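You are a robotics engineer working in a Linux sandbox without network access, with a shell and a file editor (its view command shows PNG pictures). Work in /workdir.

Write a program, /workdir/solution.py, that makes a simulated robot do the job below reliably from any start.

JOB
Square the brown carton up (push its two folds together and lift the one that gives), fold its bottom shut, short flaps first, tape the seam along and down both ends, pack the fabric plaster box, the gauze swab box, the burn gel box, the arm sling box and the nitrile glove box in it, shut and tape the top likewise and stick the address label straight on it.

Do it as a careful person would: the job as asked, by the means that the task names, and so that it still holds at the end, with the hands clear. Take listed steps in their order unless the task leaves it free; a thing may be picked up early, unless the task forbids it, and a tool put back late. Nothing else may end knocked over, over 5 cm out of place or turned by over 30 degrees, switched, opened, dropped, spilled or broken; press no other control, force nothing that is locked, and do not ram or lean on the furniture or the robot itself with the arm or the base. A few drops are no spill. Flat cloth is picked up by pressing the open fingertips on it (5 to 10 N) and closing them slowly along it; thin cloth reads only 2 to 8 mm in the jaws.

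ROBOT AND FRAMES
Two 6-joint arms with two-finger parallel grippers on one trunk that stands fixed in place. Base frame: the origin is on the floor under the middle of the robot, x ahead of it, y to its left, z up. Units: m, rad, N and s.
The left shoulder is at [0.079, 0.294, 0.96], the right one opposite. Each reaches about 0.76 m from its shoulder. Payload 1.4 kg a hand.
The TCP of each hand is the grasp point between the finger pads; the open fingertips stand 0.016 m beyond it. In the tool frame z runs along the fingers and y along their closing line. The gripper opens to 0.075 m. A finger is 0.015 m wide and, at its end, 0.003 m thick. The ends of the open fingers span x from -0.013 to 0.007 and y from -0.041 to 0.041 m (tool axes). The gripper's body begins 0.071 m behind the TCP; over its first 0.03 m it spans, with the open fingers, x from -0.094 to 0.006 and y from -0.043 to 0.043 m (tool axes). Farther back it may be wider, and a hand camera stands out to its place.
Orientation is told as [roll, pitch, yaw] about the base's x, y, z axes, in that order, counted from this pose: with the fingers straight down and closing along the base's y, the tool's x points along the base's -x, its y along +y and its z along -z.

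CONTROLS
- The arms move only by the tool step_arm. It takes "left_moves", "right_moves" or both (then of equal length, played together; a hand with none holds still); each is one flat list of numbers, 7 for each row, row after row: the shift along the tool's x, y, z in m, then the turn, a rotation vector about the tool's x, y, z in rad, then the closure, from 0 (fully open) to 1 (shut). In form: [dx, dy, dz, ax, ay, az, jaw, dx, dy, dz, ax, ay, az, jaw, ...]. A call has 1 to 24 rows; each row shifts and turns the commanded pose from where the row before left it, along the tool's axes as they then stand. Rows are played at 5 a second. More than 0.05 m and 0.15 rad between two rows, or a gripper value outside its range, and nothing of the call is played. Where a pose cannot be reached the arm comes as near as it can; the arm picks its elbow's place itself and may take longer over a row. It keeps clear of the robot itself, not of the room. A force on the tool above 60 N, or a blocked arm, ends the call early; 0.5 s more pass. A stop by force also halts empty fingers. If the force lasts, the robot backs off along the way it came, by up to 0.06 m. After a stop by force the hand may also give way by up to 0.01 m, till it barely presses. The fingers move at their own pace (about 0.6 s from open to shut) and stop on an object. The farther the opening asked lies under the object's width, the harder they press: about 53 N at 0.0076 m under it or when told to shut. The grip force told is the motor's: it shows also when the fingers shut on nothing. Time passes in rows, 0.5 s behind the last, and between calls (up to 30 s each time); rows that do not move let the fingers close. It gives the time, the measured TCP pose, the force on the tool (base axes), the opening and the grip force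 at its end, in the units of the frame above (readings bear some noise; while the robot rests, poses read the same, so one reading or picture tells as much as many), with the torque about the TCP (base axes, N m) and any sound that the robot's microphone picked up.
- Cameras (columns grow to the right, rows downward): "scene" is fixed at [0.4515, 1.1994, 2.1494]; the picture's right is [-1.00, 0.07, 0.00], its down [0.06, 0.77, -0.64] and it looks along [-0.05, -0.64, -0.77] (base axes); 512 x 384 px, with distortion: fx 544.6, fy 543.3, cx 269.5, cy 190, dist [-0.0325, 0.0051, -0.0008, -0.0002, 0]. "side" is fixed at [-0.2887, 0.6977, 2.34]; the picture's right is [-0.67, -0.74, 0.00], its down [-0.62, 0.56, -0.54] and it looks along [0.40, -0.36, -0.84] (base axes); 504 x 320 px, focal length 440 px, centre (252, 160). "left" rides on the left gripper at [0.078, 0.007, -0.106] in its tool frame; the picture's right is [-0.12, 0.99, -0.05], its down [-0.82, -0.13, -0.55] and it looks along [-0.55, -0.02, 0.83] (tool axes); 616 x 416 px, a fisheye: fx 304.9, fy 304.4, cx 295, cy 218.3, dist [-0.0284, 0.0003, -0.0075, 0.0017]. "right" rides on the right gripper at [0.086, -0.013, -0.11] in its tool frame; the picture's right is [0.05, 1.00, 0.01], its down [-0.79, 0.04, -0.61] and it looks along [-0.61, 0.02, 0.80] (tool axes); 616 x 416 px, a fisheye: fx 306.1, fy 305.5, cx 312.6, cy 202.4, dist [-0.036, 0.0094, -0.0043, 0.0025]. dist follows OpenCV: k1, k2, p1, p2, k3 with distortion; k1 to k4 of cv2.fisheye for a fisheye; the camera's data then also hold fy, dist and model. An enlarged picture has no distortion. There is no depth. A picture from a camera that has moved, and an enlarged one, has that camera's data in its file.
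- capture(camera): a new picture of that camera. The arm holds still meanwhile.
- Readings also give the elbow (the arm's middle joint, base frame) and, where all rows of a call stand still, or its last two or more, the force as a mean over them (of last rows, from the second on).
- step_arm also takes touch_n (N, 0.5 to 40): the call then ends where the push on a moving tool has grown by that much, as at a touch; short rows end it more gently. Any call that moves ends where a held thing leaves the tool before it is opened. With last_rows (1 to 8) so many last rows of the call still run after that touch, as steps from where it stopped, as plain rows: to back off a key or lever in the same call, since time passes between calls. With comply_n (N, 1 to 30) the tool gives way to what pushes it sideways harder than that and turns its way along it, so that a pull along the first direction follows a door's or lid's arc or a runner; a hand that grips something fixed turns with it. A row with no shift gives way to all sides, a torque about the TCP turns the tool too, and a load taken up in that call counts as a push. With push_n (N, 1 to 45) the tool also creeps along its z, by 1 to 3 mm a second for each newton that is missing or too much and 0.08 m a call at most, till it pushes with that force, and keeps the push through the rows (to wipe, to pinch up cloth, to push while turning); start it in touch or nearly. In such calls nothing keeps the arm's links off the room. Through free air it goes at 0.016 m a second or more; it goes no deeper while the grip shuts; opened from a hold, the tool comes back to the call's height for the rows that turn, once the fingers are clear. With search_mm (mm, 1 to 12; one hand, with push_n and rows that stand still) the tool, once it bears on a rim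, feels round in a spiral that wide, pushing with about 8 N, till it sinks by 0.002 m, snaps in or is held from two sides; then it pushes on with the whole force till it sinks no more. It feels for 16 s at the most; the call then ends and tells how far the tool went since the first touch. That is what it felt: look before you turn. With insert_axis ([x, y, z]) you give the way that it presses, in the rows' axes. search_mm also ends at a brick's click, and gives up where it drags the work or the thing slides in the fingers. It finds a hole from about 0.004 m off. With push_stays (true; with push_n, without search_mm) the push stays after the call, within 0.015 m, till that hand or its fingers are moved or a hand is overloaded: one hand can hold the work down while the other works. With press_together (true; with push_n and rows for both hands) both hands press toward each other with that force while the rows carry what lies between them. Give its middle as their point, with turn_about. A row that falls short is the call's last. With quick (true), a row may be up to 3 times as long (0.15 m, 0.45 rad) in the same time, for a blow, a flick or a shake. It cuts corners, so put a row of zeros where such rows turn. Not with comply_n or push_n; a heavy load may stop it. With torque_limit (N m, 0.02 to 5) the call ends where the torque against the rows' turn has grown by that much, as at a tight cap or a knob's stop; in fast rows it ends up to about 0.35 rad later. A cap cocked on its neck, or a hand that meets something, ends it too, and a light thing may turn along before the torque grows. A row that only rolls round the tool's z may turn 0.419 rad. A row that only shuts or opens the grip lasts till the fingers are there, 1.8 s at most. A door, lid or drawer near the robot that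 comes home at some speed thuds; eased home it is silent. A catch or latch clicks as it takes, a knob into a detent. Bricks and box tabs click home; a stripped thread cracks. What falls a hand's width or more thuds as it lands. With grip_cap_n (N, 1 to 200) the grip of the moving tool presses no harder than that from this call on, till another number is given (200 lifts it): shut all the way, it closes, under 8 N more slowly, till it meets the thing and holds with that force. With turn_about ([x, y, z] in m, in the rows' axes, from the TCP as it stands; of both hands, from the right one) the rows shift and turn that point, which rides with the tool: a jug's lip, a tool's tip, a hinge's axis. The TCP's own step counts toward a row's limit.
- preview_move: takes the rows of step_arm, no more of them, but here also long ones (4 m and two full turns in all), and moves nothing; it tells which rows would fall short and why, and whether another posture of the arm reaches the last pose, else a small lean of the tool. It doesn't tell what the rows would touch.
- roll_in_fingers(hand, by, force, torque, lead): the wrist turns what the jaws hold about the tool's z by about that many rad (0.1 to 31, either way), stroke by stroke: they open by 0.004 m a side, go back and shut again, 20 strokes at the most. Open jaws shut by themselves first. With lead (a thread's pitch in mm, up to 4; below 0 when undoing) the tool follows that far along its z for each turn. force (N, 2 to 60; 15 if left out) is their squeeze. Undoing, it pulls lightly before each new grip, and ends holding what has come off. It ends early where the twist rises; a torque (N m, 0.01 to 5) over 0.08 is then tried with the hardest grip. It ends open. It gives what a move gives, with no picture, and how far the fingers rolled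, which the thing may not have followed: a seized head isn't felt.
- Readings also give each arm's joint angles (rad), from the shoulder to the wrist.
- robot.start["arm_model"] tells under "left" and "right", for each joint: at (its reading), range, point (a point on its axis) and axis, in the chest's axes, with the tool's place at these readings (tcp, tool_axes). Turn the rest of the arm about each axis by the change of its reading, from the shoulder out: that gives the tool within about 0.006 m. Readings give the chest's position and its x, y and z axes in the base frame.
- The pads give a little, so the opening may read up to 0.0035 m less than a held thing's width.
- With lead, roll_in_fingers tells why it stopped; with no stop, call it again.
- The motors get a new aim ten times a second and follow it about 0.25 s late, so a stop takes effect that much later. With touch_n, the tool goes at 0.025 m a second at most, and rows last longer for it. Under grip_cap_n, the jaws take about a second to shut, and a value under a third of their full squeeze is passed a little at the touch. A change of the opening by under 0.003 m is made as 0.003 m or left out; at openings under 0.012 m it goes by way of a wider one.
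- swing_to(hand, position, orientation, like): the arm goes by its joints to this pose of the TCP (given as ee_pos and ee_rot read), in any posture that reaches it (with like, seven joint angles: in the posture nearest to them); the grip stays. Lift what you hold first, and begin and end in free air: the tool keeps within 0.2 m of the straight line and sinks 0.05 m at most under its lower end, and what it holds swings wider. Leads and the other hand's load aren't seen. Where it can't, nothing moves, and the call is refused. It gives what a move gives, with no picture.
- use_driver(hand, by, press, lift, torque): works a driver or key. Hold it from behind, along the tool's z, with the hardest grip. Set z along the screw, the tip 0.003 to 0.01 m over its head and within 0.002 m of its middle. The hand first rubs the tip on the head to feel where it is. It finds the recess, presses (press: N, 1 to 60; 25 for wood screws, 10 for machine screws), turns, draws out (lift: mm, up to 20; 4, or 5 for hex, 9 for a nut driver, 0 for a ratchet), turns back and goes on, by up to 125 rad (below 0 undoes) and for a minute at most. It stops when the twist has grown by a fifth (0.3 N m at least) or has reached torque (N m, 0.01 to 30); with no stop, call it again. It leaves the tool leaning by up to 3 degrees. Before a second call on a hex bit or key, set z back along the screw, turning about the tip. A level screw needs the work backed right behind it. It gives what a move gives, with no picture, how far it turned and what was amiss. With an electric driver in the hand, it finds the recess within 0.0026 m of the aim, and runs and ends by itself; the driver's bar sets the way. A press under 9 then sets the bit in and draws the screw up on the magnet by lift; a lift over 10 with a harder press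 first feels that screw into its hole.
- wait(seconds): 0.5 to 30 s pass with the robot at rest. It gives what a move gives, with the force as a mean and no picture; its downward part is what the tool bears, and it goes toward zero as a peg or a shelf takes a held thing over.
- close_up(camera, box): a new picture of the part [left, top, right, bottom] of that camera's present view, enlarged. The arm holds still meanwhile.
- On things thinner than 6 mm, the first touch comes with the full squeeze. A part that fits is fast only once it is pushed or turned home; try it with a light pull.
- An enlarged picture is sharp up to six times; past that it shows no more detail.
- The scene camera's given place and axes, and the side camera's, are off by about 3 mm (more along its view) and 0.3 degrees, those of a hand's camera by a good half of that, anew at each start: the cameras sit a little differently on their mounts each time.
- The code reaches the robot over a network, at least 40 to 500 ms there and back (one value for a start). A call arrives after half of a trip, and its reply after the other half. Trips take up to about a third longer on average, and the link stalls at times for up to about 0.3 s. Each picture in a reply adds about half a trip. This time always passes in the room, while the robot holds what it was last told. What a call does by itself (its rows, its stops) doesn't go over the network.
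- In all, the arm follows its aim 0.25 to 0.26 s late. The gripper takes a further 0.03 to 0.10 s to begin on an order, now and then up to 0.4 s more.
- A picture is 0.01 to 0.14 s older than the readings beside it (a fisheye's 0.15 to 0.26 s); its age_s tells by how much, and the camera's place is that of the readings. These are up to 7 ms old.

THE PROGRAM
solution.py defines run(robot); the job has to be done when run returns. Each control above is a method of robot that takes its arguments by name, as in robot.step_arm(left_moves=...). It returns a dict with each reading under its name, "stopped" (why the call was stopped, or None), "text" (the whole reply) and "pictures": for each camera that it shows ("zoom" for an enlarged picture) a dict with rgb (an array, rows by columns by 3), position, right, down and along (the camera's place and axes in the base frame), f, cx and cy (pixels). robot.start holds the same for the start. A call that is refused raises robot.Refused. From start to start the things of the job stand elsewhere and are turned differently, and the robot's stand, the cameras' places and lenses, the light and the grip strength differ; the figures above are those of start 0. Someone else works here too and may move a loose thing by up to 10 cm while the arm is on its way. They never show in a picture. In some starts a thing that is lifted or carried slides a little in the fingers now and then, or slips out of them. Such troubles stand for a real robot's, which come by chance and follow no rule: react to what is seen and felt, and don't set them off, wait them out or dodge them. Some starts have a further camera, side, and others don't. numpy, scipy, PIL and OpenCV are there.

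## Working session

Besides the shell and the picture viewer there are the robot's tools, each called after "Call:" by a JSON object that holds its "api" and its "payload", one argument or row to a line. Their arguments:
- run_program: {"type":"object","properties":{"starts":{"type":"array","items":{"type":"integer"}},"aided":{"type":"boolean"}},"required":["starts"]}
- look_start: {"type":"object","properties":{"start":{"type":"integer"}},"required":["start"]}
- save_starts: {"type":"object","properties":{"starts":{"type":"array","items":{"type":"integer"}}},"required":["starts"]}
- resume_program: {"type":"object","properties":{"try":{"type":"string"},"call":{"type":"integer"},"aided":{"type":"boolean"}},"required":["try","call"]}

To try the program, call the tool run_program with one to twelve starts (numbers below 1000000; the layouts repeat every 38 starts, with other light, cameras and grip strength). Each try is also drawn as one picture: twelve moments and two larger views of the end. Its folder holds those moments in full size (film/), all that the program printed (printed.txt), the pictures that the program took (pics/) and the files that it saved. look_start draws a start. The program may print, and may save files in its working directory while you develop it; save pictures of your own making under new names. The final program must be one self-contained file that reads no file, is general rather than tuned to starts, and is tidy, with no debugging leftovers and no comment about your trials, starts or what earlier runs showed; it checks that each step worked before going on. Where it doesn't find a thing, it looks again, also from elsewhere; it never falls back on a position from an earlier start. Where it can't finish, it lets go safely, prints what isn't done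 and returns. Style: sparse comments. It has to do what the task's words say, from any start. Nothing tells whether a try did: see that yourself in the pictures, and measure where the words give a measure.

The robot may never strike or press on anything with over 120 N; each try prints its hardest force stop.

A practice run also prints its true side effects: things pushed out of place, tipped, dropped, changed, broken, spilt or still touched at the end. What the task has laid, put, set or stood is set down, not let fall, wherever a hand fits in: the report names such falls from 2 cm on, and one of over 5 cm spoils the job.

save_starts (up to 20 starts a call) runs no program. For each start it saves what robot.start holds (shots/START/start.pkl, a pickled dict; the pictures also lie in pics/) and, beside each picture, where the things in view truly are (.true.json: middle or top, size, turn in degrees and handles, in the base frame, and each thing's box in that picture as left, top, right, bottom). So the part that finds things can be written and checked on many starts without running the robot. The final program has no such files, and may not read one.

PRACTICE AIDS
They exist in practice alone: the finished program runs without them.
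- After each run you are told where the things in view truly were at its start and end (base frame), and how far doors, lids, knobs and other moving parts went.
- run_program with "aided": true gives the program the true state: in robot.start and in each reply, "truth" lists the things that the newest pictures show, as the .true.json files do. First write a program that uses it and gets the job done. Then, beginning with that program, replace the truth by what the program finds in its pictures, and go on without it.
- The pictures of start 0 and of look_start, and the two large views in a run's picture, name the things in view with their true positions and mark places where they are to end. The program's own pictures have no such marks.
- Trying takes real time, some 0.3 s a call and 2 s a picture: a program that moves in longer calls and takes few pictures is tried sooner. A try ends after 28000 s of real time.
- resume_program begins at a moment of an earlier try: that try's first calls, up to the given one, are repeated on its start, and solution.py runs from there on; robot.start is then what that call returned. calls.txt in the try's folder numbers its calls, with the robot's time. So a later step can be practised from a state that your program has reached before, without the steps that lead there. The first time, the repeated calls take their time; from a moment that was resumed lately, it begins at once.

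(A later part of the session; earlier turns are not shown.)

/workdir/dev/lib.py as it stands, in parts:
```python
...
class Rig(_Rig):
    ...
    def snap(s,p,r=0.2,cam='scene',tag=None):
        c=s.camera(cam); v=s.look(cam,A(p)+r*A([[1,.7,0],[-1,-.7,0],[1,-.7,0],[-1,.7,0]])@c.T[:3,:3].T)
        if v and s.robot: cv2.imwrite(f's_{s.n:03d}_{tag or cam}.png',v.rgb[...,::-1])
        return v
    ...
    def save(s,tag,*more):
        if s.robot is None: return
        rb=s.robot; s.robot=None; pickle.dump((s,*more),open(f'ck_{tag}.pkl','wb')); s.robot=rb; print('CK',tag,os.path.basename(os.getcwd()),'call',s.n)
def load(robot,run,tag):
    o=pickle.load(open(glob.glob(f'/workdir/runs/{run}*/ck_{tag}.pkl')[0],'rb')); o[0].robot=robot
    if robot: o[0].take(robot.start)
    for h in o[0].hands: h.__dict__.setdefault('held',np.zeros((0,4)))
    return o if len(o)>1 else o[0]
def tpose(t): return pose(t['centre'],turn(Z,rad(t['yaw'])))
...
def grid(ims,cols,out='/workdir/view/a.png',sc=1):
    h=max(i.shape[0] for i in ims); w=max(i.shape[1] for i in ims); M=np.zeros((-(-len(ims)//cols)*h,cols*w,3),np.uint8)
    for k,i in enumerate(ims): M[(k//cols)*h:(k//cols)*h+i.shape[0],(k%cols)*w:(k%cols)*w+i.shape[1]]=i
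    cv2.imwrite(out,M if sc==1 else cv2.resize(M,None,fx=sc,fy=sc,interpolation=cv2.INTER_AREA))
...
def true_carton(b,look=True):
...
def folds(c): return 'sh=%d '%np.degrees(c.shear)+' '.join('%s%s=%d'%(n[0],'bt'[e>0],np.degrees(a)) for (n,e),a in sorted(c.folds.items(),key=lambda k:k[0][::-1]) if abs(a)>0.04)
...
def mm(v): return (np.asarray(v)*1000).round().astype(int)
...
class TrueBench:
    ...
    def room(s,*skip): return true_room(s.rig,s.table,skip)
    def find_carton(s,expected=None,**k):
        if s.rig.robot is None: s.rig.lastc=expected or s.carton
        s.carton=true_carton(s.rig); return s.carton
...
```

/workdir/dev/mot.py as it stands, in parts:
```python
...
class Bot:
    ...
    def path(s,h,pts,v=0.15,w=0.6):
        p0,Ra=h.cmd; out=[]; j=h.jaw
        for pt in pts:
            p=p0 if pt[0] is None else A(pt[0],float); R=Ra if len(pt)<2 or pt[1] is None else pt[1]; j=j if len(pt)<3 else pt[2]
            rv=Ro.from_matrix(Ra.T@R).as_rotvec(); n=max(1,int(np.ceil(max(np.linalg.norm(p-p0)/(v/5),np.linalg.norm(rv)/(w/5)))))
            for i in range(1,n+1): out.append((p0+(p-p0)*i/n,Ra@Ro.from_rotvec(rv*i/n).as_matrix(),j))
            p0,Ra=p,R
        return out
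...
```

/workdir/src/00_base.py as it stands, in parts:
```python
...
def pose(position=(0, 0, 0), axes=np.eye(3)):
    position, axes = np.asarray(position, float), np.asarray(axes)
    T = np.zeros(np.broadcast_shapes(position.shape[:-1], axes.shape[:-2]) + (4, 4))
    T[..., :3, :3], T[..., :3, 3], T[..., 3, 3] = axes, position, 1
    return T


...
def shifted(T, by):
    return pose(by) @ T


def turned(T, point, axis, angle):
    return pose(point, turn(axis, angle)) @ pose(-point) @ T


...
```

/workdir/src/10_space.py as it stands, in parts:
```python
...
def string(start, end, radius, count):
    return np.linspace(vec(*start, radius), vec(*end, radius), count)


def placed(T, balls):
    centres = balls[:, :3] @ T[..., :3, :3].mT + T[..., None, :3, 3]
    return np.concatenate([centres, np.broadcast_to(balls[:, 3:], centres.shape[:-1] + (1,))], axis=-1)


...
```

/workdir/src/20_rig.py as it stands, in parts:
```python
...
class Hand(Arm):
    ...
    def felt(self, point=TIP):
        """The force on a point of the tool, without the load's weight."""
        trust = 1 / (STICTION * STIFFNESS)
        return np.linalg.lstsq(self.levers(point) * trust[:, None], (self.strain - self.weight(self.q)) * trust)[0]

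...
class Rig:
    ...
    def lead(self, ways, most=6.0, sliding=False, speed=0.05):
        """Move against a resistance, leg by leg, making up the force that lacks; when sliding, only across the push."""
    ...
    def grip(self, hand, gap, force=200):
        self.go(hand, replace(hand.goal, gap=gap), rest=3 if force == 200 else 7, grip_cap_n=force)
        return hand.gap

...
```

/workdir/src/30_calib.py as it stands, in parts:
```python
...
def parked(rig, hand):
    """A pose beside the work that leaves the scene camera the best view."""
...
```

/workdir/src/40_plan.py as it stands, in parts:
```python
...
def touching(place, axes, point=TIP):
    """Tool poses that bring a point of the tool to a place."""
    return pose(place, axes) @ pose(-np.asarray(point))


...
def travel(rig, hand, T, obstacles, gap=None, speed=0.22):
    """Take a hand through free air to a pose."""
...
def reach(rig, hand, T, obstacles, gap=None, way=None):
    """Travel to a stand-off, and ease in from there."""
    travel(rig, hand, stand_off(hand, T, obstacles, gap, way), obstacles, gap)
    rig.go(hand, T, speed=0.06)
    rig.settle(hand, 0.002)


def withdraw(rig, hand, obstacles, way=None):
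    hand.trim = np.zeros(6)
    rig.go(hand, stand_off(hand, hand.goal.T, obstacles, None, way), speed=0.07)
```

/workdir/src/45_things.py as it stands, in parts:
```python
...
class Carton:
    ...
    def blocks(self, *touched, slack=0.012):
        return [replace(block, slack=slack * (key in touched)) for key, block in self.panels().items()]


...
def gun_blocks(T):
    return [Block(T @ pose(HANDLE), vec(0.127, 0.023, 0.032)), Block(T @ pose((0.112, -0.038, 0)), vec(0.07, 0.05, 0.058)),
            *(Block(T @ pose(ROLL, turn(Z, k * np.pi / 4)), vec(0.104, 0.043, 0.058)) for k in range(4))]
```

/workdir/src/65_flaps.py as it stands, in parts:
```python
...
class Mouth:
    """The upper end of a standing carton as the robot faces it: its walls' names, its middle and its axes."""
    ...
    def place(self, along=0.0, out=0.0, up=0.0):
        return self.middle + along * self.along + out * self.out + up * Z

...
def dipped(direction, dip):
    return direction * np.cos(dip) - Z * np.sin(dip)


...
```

Call:
{"api": "resume_program", "payload": {
  "try": "043_start30",
  "call": 150,
  "aided": true
}}

```text
start 30: the program ran to its end; ended at 278 s after 116 calls; force stops 0; side effects: none; picture: runs/058_start30/film.png
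truly, at the start (base frame, m): brown carton middle [0.361, -0.005, 0.746], turned -88.0 degrees; fabric plaster box middle [0.604, -0.515, 0.756], turned -148.0 degrees; brown carton inside top [0.317, -0.007, 0.823], turned -88.0 degrees; gauze swab box middle [0.336, 0.217, 0.762], turned -99.0 degrees; burn gel box middle [0.359, 0.325, 0.758], turned -162.0 degrees; arm sling box middle [0.453, 0.254, 0.758], turned -43.0 degrees; nitrile glove box middle [0.254, -0.473, 0.759], turned 69.0 degrees; address label middle [0.66, 0.171, 0.819], turned -98.0 degrees; red tape gun middle [0.393, -0.344, 0.773], turned -47.0 degrees; brown carton right bottom flap middle [0.282, -0.192, 0.748], turned to -0.0 degrees (shut 90.0, open 0.0); brown carton right wall middle [0.367, -0.19, 0.748], turned to 2.0 degrees (shut 90.0, open 0.0); brown carton back bottom flap middle [0.277, -0.157, 0.754], turned to 0.0 degrees (shut 90.0, open 0.0); brown carton back wall middle [0.366, -0.155, 0.754], turned to 178.0 degrees (shut 90.0, open 0.0); brown carton back top flap middle [0.455, -0.152, 0.754], turned to 0.0 degrees (shut 90.0, open 0.0)
truly, at the end (base frame, m): brown carton middle [0.455, -0.044, 0.87], turned 110.0 degrees; fabric plaster box middle [0.604, -0.515, 0.756], turned -148.0 degrees; brown carton inside top [0.383, -0.07, 0.915], turned 110.0 degrees; gauze swab box middle [0.334, 0.222, 0.762], turned -98.0 degrees; burn gel box middle [0.359, 0.325, 0.758], turned -162.0 degrees; arm sling box middle [0.453, 0.254, 0.758], turned -43.0 degrees; nitrile glove box middle [0.254, -0.473, 0.759], turned 69.0 degrees; address label middle [0.66, 0.171, 0.819], turned -98.0 degrees; brown carton front bottom flap middle [0.431, -0.053, 0.948], turned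 to 43.4 degrees (shut 90.0, open 0.0); brown carton back bottom flap middle [0.338, -0.083, 0.944], turned to 51.5 degrees (shut 90.0, open 0.0); brown carton left bottom flap middle [0.408, -0.138, 0.919], turned to 87.3 degrees (shut 90.0, open 0.0); brown carton right bottom flap middle [0.357, 0.001, 0.918], turned to 87.8 degrees (shut 90.0, open 0.0); brown carton right wall middle [0.345, 0.037, 0.87], turned to 89.0 degrees (shut 90.0, open 0.0); brown carton left wall middle [0.42, -0.174, 0.87], turned to 89.0 degrees (shut 90.0, open 0.0); brown carton back wall middle [0.31, -0.093, 0.87], turned to 91.0 degrees (shut 90.0, open 0.0); brown carton front top flap middle [0.455, -0.044, 0.781], turned to -0.2 degrees (shut 90.0, open 0.0)
truly, parts that move: brown carton right bottom flap turns from 90 (shut) to 0 (open) degrees: -0 at the start, -0 to 141.3 on the way, 87.8 at the end; brown carton right wall turns from 90 (shut) to 0 (open) degrees: 2 at the start, 2 to 89 on the way, 89 at the end; brown carton back bottom flap turns from 90 (shut) to 0 (open) degrees: 0 at the start, -1.5 to 90.3 on the way, 51.5 at the end; brown carton back wall turns from 90 (shut) to 0 (open) degrees: 178 at the start, 91 to 178 on the way, 91 at the end; brown carton back top flap turns from 90 (shut) to 0 (open) degrees: 0 at the start, -0.5 to 0.2 on the way, -0.5 at the end; brown carton left bottom flap turns from 90 (shut) to 0 (open) degrees: -0 at the start, -0 to 133.4 on the way, 87.3 at the end; brown carton front bottom flap turns from 90 (shut) to 0 (open) degrees: 1 at the start, -1.5 to 75.6 on the way, 43.4 at the end; brown carton left wall turns from 90 (shut) to 0 (open) degrees: 86.4 at the start, 85.9 to 89 on the way, 89 at the end
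sh=88 lb=80 rb=85 c[413 -61 870] x[-0.35  0.94 -0.  ] z[ 0. -0. -1.] L[-0.5  0.2  0.5] R[ 0.2 -0.  -1. ]
sh=88 bb=51 fb=29 lb=86 rb=88 c[406 -63 870] x[-0.34  0.94 -0.  ] z[ 0. -0. -1.] L[ 0.1 -0.2  0.2] R[ 0.8  0.1 -1.1]
214 sh=88 bb=51 fb=29 lb=86 rb=88 c[406 -63 870] x[-0.34  0.94 -0.  ] z[ 0. -0. -1.] L[ 1.  -0.8  0.3] R[-1.1 -0.1 -0.2]
218 sh=88 bb=51 fb=29 lb=86 rb=88 c[406 -63 870] x[-0.34  0.94  0.  ] z[-0. -0. -1.] L[ 1.  -0.8  0.3] R[-0.7 -0.1 -0.2]
222 sh=88 bb=51 fb=29 lb=86 rb=88 c[406 -63 870] x[-0.34  0.94  0.  ] z[-0. -0. -1.] L[ 1.  -0.8  0.3] R[-1.1 -0.2  0.1]
226 sh=88 bb=51 fb=40 lb=87 rb=88 c[407 -63 870] x[-0.34  0.94 -0.  ] z[-0. -0. -1.] L[ 1.  -0.8  0.3] R[-2.3 -0.2  3.7]
230 sh=88 bb=51 fb=58 lb=88 rb=87 c[407 -63 870] x[-0.34  0.94  0.  ] z[-0. -0. -1.] L[ 1.  -0.8  0.3] R[0.4 0.9 3.8]
234 sh=88 bb=51 fb=57 lb=88 rb=87 c[404 -64 870] x[-0.34  0.94  0.  ] z[-0. -0. -1.] L[ 1.  -0.8  0.3] R[1.  0.7 3.4]
238 sh=88 bb=51 fb=57 lb=88 rb=87 c[401 -66 870] x[-0.33  0.94  0.  ] z[-0. -0. -1.] L[ 1.  -0.8  0.3] R[0.4 0.5 3.9]
242 sh=88 bb=53 fb=66 lb=88 rb=88 c[401 -66 870] x[-0.34  0.94  0.  ] z[-0. -0. -1.] L[ 1.  -0.8  0.3] R[1.5 0.7 5.3]
246 sh=88 bb=60 fb=70 lb=88 rb=88 c[398 -67 870] x[-0.33  0.94 -0.  ] z[-0. -0. -1.] L[ 1.  -0.8  0.3] R[1.7 0.4 7.6]
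250 sh=88 bb=63 fb=75 lb=89 rb=88 c[396 -68 870] x[-0.34  0.94 -0.  ] z[ 0. -0. -1.] L[ 1.  -0.8  0.3] R[2.3 0.5 8.5]
255 sh=89 bb=51 fb=43 lb=87 rb=87 c[383 -70 870] x[-0.34  0.94 -0.  ] z[-0. -0. -1.] L[ 1.  -0.8  0.3] R[-2.3 -0.4  0.5]
259 sh=89 bb=51 fb=43 lb=87 rb=87 c[383 -70 870] x[-0.34  0.94 -0.  ] z[-0. -0. -1.] L[ 1.  -0.8  0.3] R[ 0.   0.2 -0.1]
sh=89 bb=51 fb=43 lb=87 rb=87 c[383 -70 870] x[-0.34  0.94 -0.  ] z[-0. -0. -1.] L[ 1.  -0.8  0.3] R[ 0.   0.2 -0.1]
CK shut 058_start30 call 266
```

```bash
cd /workdir && cat > solution.py <<'E'
import sys; sys.path.insert(0,'/workdir/dev')
from lib import *
def hold(flip,tilt=.25,u=-.052): return pose((u,-.017,-.004),aim(-Z+np.tan(tilt)*X,flip*X))
def run(robot):
    b,w=load(robot,'058_start30','shut'); c=w.carton; room=w.room(); L,R=b.hands; m=Mouth(c)
    g0=g=tpose(b.T['red tape gun']); g2=turned(g,at(g,HANDLE),Z,-.3); g2=shifted(g2,vec(.02,0,0))
    reach(b,R,g@hold(-1),room+c.blocks(),.06); b.grip(R,0)
    R.load=(.5,at(inv(hold(-1)),(0,0,0)))
    b.go(R,shifted(g@hold(-1),.04*Z),shifted(g2@hold(-1),.04*Z),g2@hold(-1),speed=.05)
    R.load=(0,np.zeros(3)); b.go(R,g2@hold(-1),rest=2); b.grip(R,.06); withdraw(b,R,w.room('red tape gun')+gun_blocks(g2))
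    g=g2; room=w.room('red tape gun'); G=hold(1)
    reach(b,R,g@G,room+gun_blocks(g)+c.blocks(),.06); b.grip(R,0)
    R.load=(.52,at(inv(G),(0,0,0)))
    b.go(R,shifted(g@G,.1*Z),speed=.05)
    R.held=placed(inv(G),np.vstack([string((-.14,-.017,0),(-.04,-.017,0),.017,5),[(*ROLL,.058)],string((.1,-.04,0),(.12,-.04,0),.033,2)]))
    d=m.along; top=m.middle; P=at(inv(G),ROLLER)
    def gun(s,h,th,push=(0,0)):
        th=rad(th); u=-Z*np.cos(th)-d*np.sin(th)
        return Aim(pose(top+s*d+h*Z,aim(-m.out,u))@pose(-ROLLER)@G,None,push[0]*d+push[1]*Z,P)
    H=touching(m.place(.04),aim(dipped(-d,1.05),d))
    def st(tag):
        k=true_carton(b); r=at(R.T,P)-top; print(tag,folds(k),mm(k.T[:3,3]),k.T[:3,0].round(2),'L',L.felt().round(1),'R',(R.felt(P)@np.column_stack([d,Z])).round(1),mm([r@d,r@m.out,r[2]]))
        v=b.snap(top-.06*d,.15,'side' if 'side' in b.fixed else 'scene'); ims.append(cv2.resize((255*(v.rgb[...,::-1]/255.)**.6).astype(np.uint8),(400,290)))
    ims=[]
    travel(b,R,gun(-.17,-.055,-5).T,room+c.blocks())
    reach(b,L,shifted(H,.065*Z+.003*m.out),room+c.blocks(),.075,way=Z)
    b.lead({L:[Aim(shifted(H,h*Z),None,-f*Z) for h,f in((.045,1),(.038,3),(.03,6),(.022,8),(.012,9),(0,10),(0,16))]},4,True); st('held'); print(mm(L.miss))
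    b.go(R,gun(-.1255,-.06,-5),gun(-.1255,-.06,-5,(3,0)),speed=.03)
    b.lead({R:[gun(-.1255,h,-5,(3,0)) for h in(-.04,-.02,-.008)]},3,True,.03); st('up')
    b.go(R,gun(-.122,.0095,-5,(1.5,.5)),gun(-.1135,.014,-5,(1,0)),speed=.03); st('corner')
    b.go(R,gun(-.1,.012,-5,(1,0)),speed=.03); st('top')
    b.go(R,gun(-.09,.012,-5,(1,-3)),speed=.03); st('top')
    b.go(R,gun(-.07,.012,-5,(1,-7)),speed=.03); st('top')
    b.go(R,gun(-.04,.012,-5,(1,-7)),speed=.03); st('top')
    b.go(L,H); withdraw(b,L,room+c.blocks(),way=Z+d); travel(b,L,parked(b,L),room+c.blocks()); st('free')
    grid(ims,4)
    w.find_carton(); b.save('half',w,G,g,g0)
E
dev/dry | tail -3
```

```text
top sh=89 bb=51 fb=43 lb=87 rb=87 [383 -70 870] [-0.34  0.94 -0.  ] L [-0.5  0.3 16. ] R [-1.   2.9] [-75 -36 -25]
top sh=89 bb=51 fb=43 lb=87 rb=87 [383 -70 870] [-0.34  0.94 -0.  ] L [-0.5  0.3 16. ] R [-1.   7.1] [-39  -5   7]
free sh=89 bb=51 fb=43 lb=87 rb=87 [383 -70 870] [-0.34  0.94 -0.  ] L [-0.  0.  0.] R [-1.  7.] [-40   2  14]
```

Call:
{"api": "resume_program", "payload": {
  "try": "058_start30",
  "call": 266,
  "aided": true
}}

```text
start 30: the program ran to its end; ended at 364 s after 66 calls; force stops 0; side effects: rc gun is still touched; picture: runs/059_start30/film.png
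truly, at the start (base frame, m): brown carton middle [0.361, -0.005, 0.746], turned -88.0 degrees; fabric plaster box middle [0.604, -0.515, 0.756], turned -148.0 degrees; brown carton inside top [0.317, -0.007, 0.823], turned -88.0 degrees; gauze swab box middle [0.336, 0.217, 0.762], turned -99.0 degrees; burn gel box middle [0.359, 0.325, 0.758], turned -162.0 degrees; arm sling box middle [0.453, 0.254, 0.758], turned -43.0 degrees; nitrile glove box middle [0.254, -0.473, 0.759], turned 69.0 degrees; address label middle [0.66, 0.171, 0.819], turned -98.0 degrees; red tape gun middle [0.393, -0.344, 0.773], turned -47.0 degrees; brown carton right bottom flap middle [0.282, -0.192, 0.748], turned to -0.0 degrees (shut 90.0, open 0.0); brown carton right wall middle [0.367, -0.19, 0.748], turned to 2.0 degrees (shut 90.0, open 0.0); brown carton back bottom flap middle [0.277, -0.157, 0.754], turned to 0.0 degrees (shut 90.0, open 0.0); brown carton back wall middle [0.366, -0.155, 0.754], turned to 178.0 degrees (shut 90.0, open 0.0); brown carton back top flap middle [0.455, -0.152, 0.754], turned to 0.0 degrees (shut 90.0, open 0.0)
truly, at the end (base frame, m): brown carton middle [0.453, -0.045, 0.87], turned 110.0 degrees; fabric plaster box middle [0.604, -0.515, 0.756], turned -148.0 degrees; brown carton inside top [0.38, -0.07, 0.915], turned 110.0 degrees; gauze swab box middle [0.334, 0.222, 0.762], turned -98.0 degrees; burn gel box middle [0.359, 0.325, 0.758], turned -162.0 degrees; arm sling box middle [0.453, 0.254, 0.758], turned -43.0 degrees; nitrile glove box middle [0.254, -0.473, 0.759], turned 69.0 degrees; address label middle [0.66, 0.171, 0.819], turned -98.0 degrees; red tape gun middle [0.42, -0.16, 1.071], turned 83.0 degrees; brown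 carton left bottom flap middle [0.405, -0.139, 0.917], turned to 89.9 degrees (shut 90.0, open 0.0); brown carton front bottom flap middle [0.417, -0.058, 0.921], turned to 90.0 degrees (shut 90.0, open 0.0); brown carton back bottom flap middle [0.343, -0.082, 0.921], turned to 90.2 degrees (shut 90.0, open 0.0); brown carton left wall middle [0.417, -0.175, 0.87], turned to 89.1 degrees (shut 90.0, open 0.0); brown carton right bottom flap middle [0.355, 0.0, 0.917], turned to 89.9 degrees (shut 90.0, open 0.0); brown carton back wall middle [0.307, -0.094, 0.87], turned to 90.9 degrees (shut 90.0, open 0.0); brown carton right wall middle [0.342, 0.036, 0.87], turned to 89.1 degrees (shut 90.0, open 0.0)
truly, parts that move: brown carton right bottom flap turns from 90 (shut) to 0 (open) degrees: -0 at the start, -0 to 141.3 on the way, 89.9 at the end; brown carton right wall turns from 90 (shut) to 0 (open) degrees: 2 at the start, 2 to 89.1 on the way, 89.1 at the end; brown carton back bottom flap turns from 90 (shut) to 0 (open) degrees: 0 at the start, -1.5 to 90.3 on the way, 90.2 at the end; brown carton back wall turns from 90 (shut) to 0 (open) degrees: 178 at the start, 90.9 to 178 on the way, 90.9 at the end; brown carton back top flap turns from 90 (shut) to 0 (open) degrees: 0 at the start, -0.5 to 1.7 on the way, 1.7 at the end; brown carton left bottom flap turns from 90 (shut) to 0 (open) degrees: -0 at the start, -0 to 133.4 on the way, 89.9 at the end; brown carton front bottom flap turns from 90 (shut) to 0 (open) degrees: 1 at the start, -1.5 to 90.3 on the way, 90 at the end; brown carton left wall turns from 90 (shut) to 0 (open) degrees: 86.4 at the start, 85.9 to 89.1 on the way, 89.1 at the end
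held sh=89 bb=90 fb=85 lb=90 rb=90 [382 -70 870] [-0.34  0.94 -0.  ] L [ 1.1  2.2 15.2] R [-0.3  2.4] [-171    5  -48]
[-4  1 -5]
  SOUND 300 heard rip
up sh=89 bb=90 fb=85 lb=90 rb=90 [382 -70 870] [-0.34  0.94 -0.  ] L [ 1.1  2.2 15.1] R [-2.8 -1.3] [-128    2   -9]
corner sh=89 bb=90 fb=85 lb=90 rb=90 [382 -70 870] [-0.34  0.94 -0.  ] L [ 1.1  2.2 15.1] R [-0.2  0.2] [-106    8   27]
top sh=89 bb=90 fb=85 lb=90 rb=90 [382 -70 870] [-0.34  0.94 -0.  ] L [ 1.1  2.2 15.1] R [-0.3  1.6] [-89   9  27]
top sh=89 bb=90 fb=90 lb=90 rb=90 [378 -72 870] [-0.33  0.94  0.  ] L [ 0.6  1.9 15.6] R [-0.5  4.4] [-81   6  21]
top sh=89 bb=90 fb=90 lb=90 rb=90 [377 -72 870] [-0.34  0.94  0.  ] L [ 0.6  1.9 15.5] R [-1.   8.3] [-68   8  23]
top sh=89 bb=90 fb=90 lb=90 rb=90 [377 -72 870] [-0.34  0.94  0.  ] L [ 0.6  1.9 15.5] R [-1.1  8.6] [-36   7  23]
  SOUND 327 heard snap, rip
free sh=89 bb=90 fb=90 lb=89 rb=89 [380 -71 870] [-0.33  0.94  0.  ] L [-0.1 -0.1  0.5] R [-0.8  7.6] [-35   7  23]
CK half 059_start30 call 332
```

```bash
cd /workdir && ls src dev && wc -l src/*.py dev/*.py && cat solution.py
```

```text
dev:
__pycache__
an.py
an2.py
ba.py
dry
kin.py
layouts.py
lib.py
mot.py
t.py
t_cal.py
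t_cal2.py
t_survey.py
up.py
x_fold.py
x_gun.py
x_tape.py

src:
00_base.py
10_space.py
20_rig.py
30_calib.py
40_plan.py
45_things.py
55_square.py
60_carton.py
65_flaps.py
  214 src/00_base.py
   70 src/10_space.py
  241 src/20_rig.py
  179 src/30_calib.py
  141 src/40_plan.py
   62 src/45_things.py
   78 src/55_square.py
  113 src/60_carton.py
  133 src/65_flaps.py
   25 dev/an.py
   27 dev/an2.py
   65 dev/ba.py
   52 dev/kin.py
   28 dev/layouts.py
  149 dev/lib.py
   65 dev/mot.py
   10 dev/t.py
   24 dev/t_cal.py
   17 dev/t_cal2.py
    5 dev/t_survey.py
   18 dev/up.py
   40 dev/x_fold.py
   20 dev/x_gun.py
   30 dev/x_tape.py
 1806 total
import sys; sys.path.insert(0,'/workdir/dev')
from lib import *
def hold(flip,tilt=.25,u=-.052): return pose((u,-.017,-.004),aim(-Z+np.tan(tilt)*X,flip*X))
def run(robot):
    b,w=load(robot,'058_start30','shut'); c=w.carton; room=w.room(); L,R=b.hands; m=Mouth(c)
    g0=g=tpose(b.T['red tape gun']); g2=turned(g,at(g,HANDLE),Z,-.3); g2=shifted(g2,vec(.02,0,0))
    reach(b,R,g@hold(-1),room+c.blocks(),.06); b.grip(R,0)
    R.load=(.5,at(inv(hold(-1)),(0,0,0)))
    b.go(R,shifted(g@hold(-1),.04*Z),shifted(g2@hold(-1),.04*Z),g2@hold(-1),speed=.05)
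    R.load=(0,np.zeros(3)); b.go(R,g2@hold(-1),rest=2); b.grip(R,.06); withdraw(b,R,w.room('red tape gun')+gun_blocks(g2))
    g=g2; room=w.room('red tape gun'); G=hold(1)
    reach(b,R,g@G,room+gun_blocks(g)+c.blocks(),.06); b.grip(R,0)
    R.load=(.52,at(inv(G),(0,0,0)))
    b.go(R,shifted(g@G,.1*Z),speed=.05)
    R.held=placed(inv(G),np.vstack([string((-.14,-.017,0),(-.04,-.017,0),.017,5),[(*ROLL,.058)],string((.1,-.04,0),(.12,-.04,0),.033,2)]))
    d=m.along; top=m.middle; P=at(inv(G),ROLLER)
    def gun(s,h,th,push=(0,0)):
        th=rad(th); u=-Z*np.cos(th)-d*np.sin(th)
        return Aim(pose(top+s*d+h*Z,aim(-m.out,u))@pose(-ROLLER)@G,None,push[0]*d+push[1]*Z,P)
    H=touching(m.place(.04),aim(dipped(-d,1.05),d))
    def st(tag):
        k=true_carton(b); r=at(R.T,P)-top; print(tag,folds(k),mm(k.T[:3,3]),k.T[:3,0].round(2),'L',L.felt().round(1),'R',(R.felt(P)@np.column_stack([d,Z])).round(1),mm([r@d,r@m.out,r[2]]))
        v=b.snap(top-.06*d,.15,'side' if 'side' in b.fixed else 'scene'); ims.append(cv2.resize((255*(v.rgb[...,::-1]/255.)**.6).astype(np.uint8),(400,290)))
    ims=[]
    travel(b,R,gun(-.17,-.055,-5).T,room+c.blocks())
    reach(b,L,shifted(H,.065*Z+.003*m.out),room+c.blocks(),.075,way=Z)
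    b.lead({L:[Aim(shifted(H,h*Z),None,-f*Z) for h,f in((.045,1),(.038,3),(.03,6),(.022,8),(.012,9),(0,10),(0,16))]},4,True); st('held'); print(mm(L.miss))
    b.go(R,gun(-.1255,-.06,-5),gun(-.1255,-.06,-5,(3,0)),speed=.03)
    b.lead({R:[gun(-.1255,h,-5,(3,0)) for h in(-.04,-.02,-.008)]},3,True,.03); st('up')
    b.go(R,gun(-.122,.0095,-5,(1.5,.5)),gun(-.1135,.014,-5,(1,0)),speed=.03); st('corner')
    b.go(R,gun(-.1,.012,-5,(1,0)),speed=.03); st('top')
    b.go(R,gun(-.09,.012,-5,(1,-3)),speed=.03); st('top')
    b.go(R,gun(-.07,.012,-5,(1,-7)),speed=.03); st('top')
    b.go(R,gun(-.04,.012,-5,(1,-7)),speed=.03); st('top')
    b.go(L,H); withdraw(b,L,room+c.blocks(),way=Z+d); travel(b,L,parked(b,L),room+c.blocks()); st('free')
    grid(ims,4)
    w.find_carton(); b.save('half',w,G,g,g0)
```

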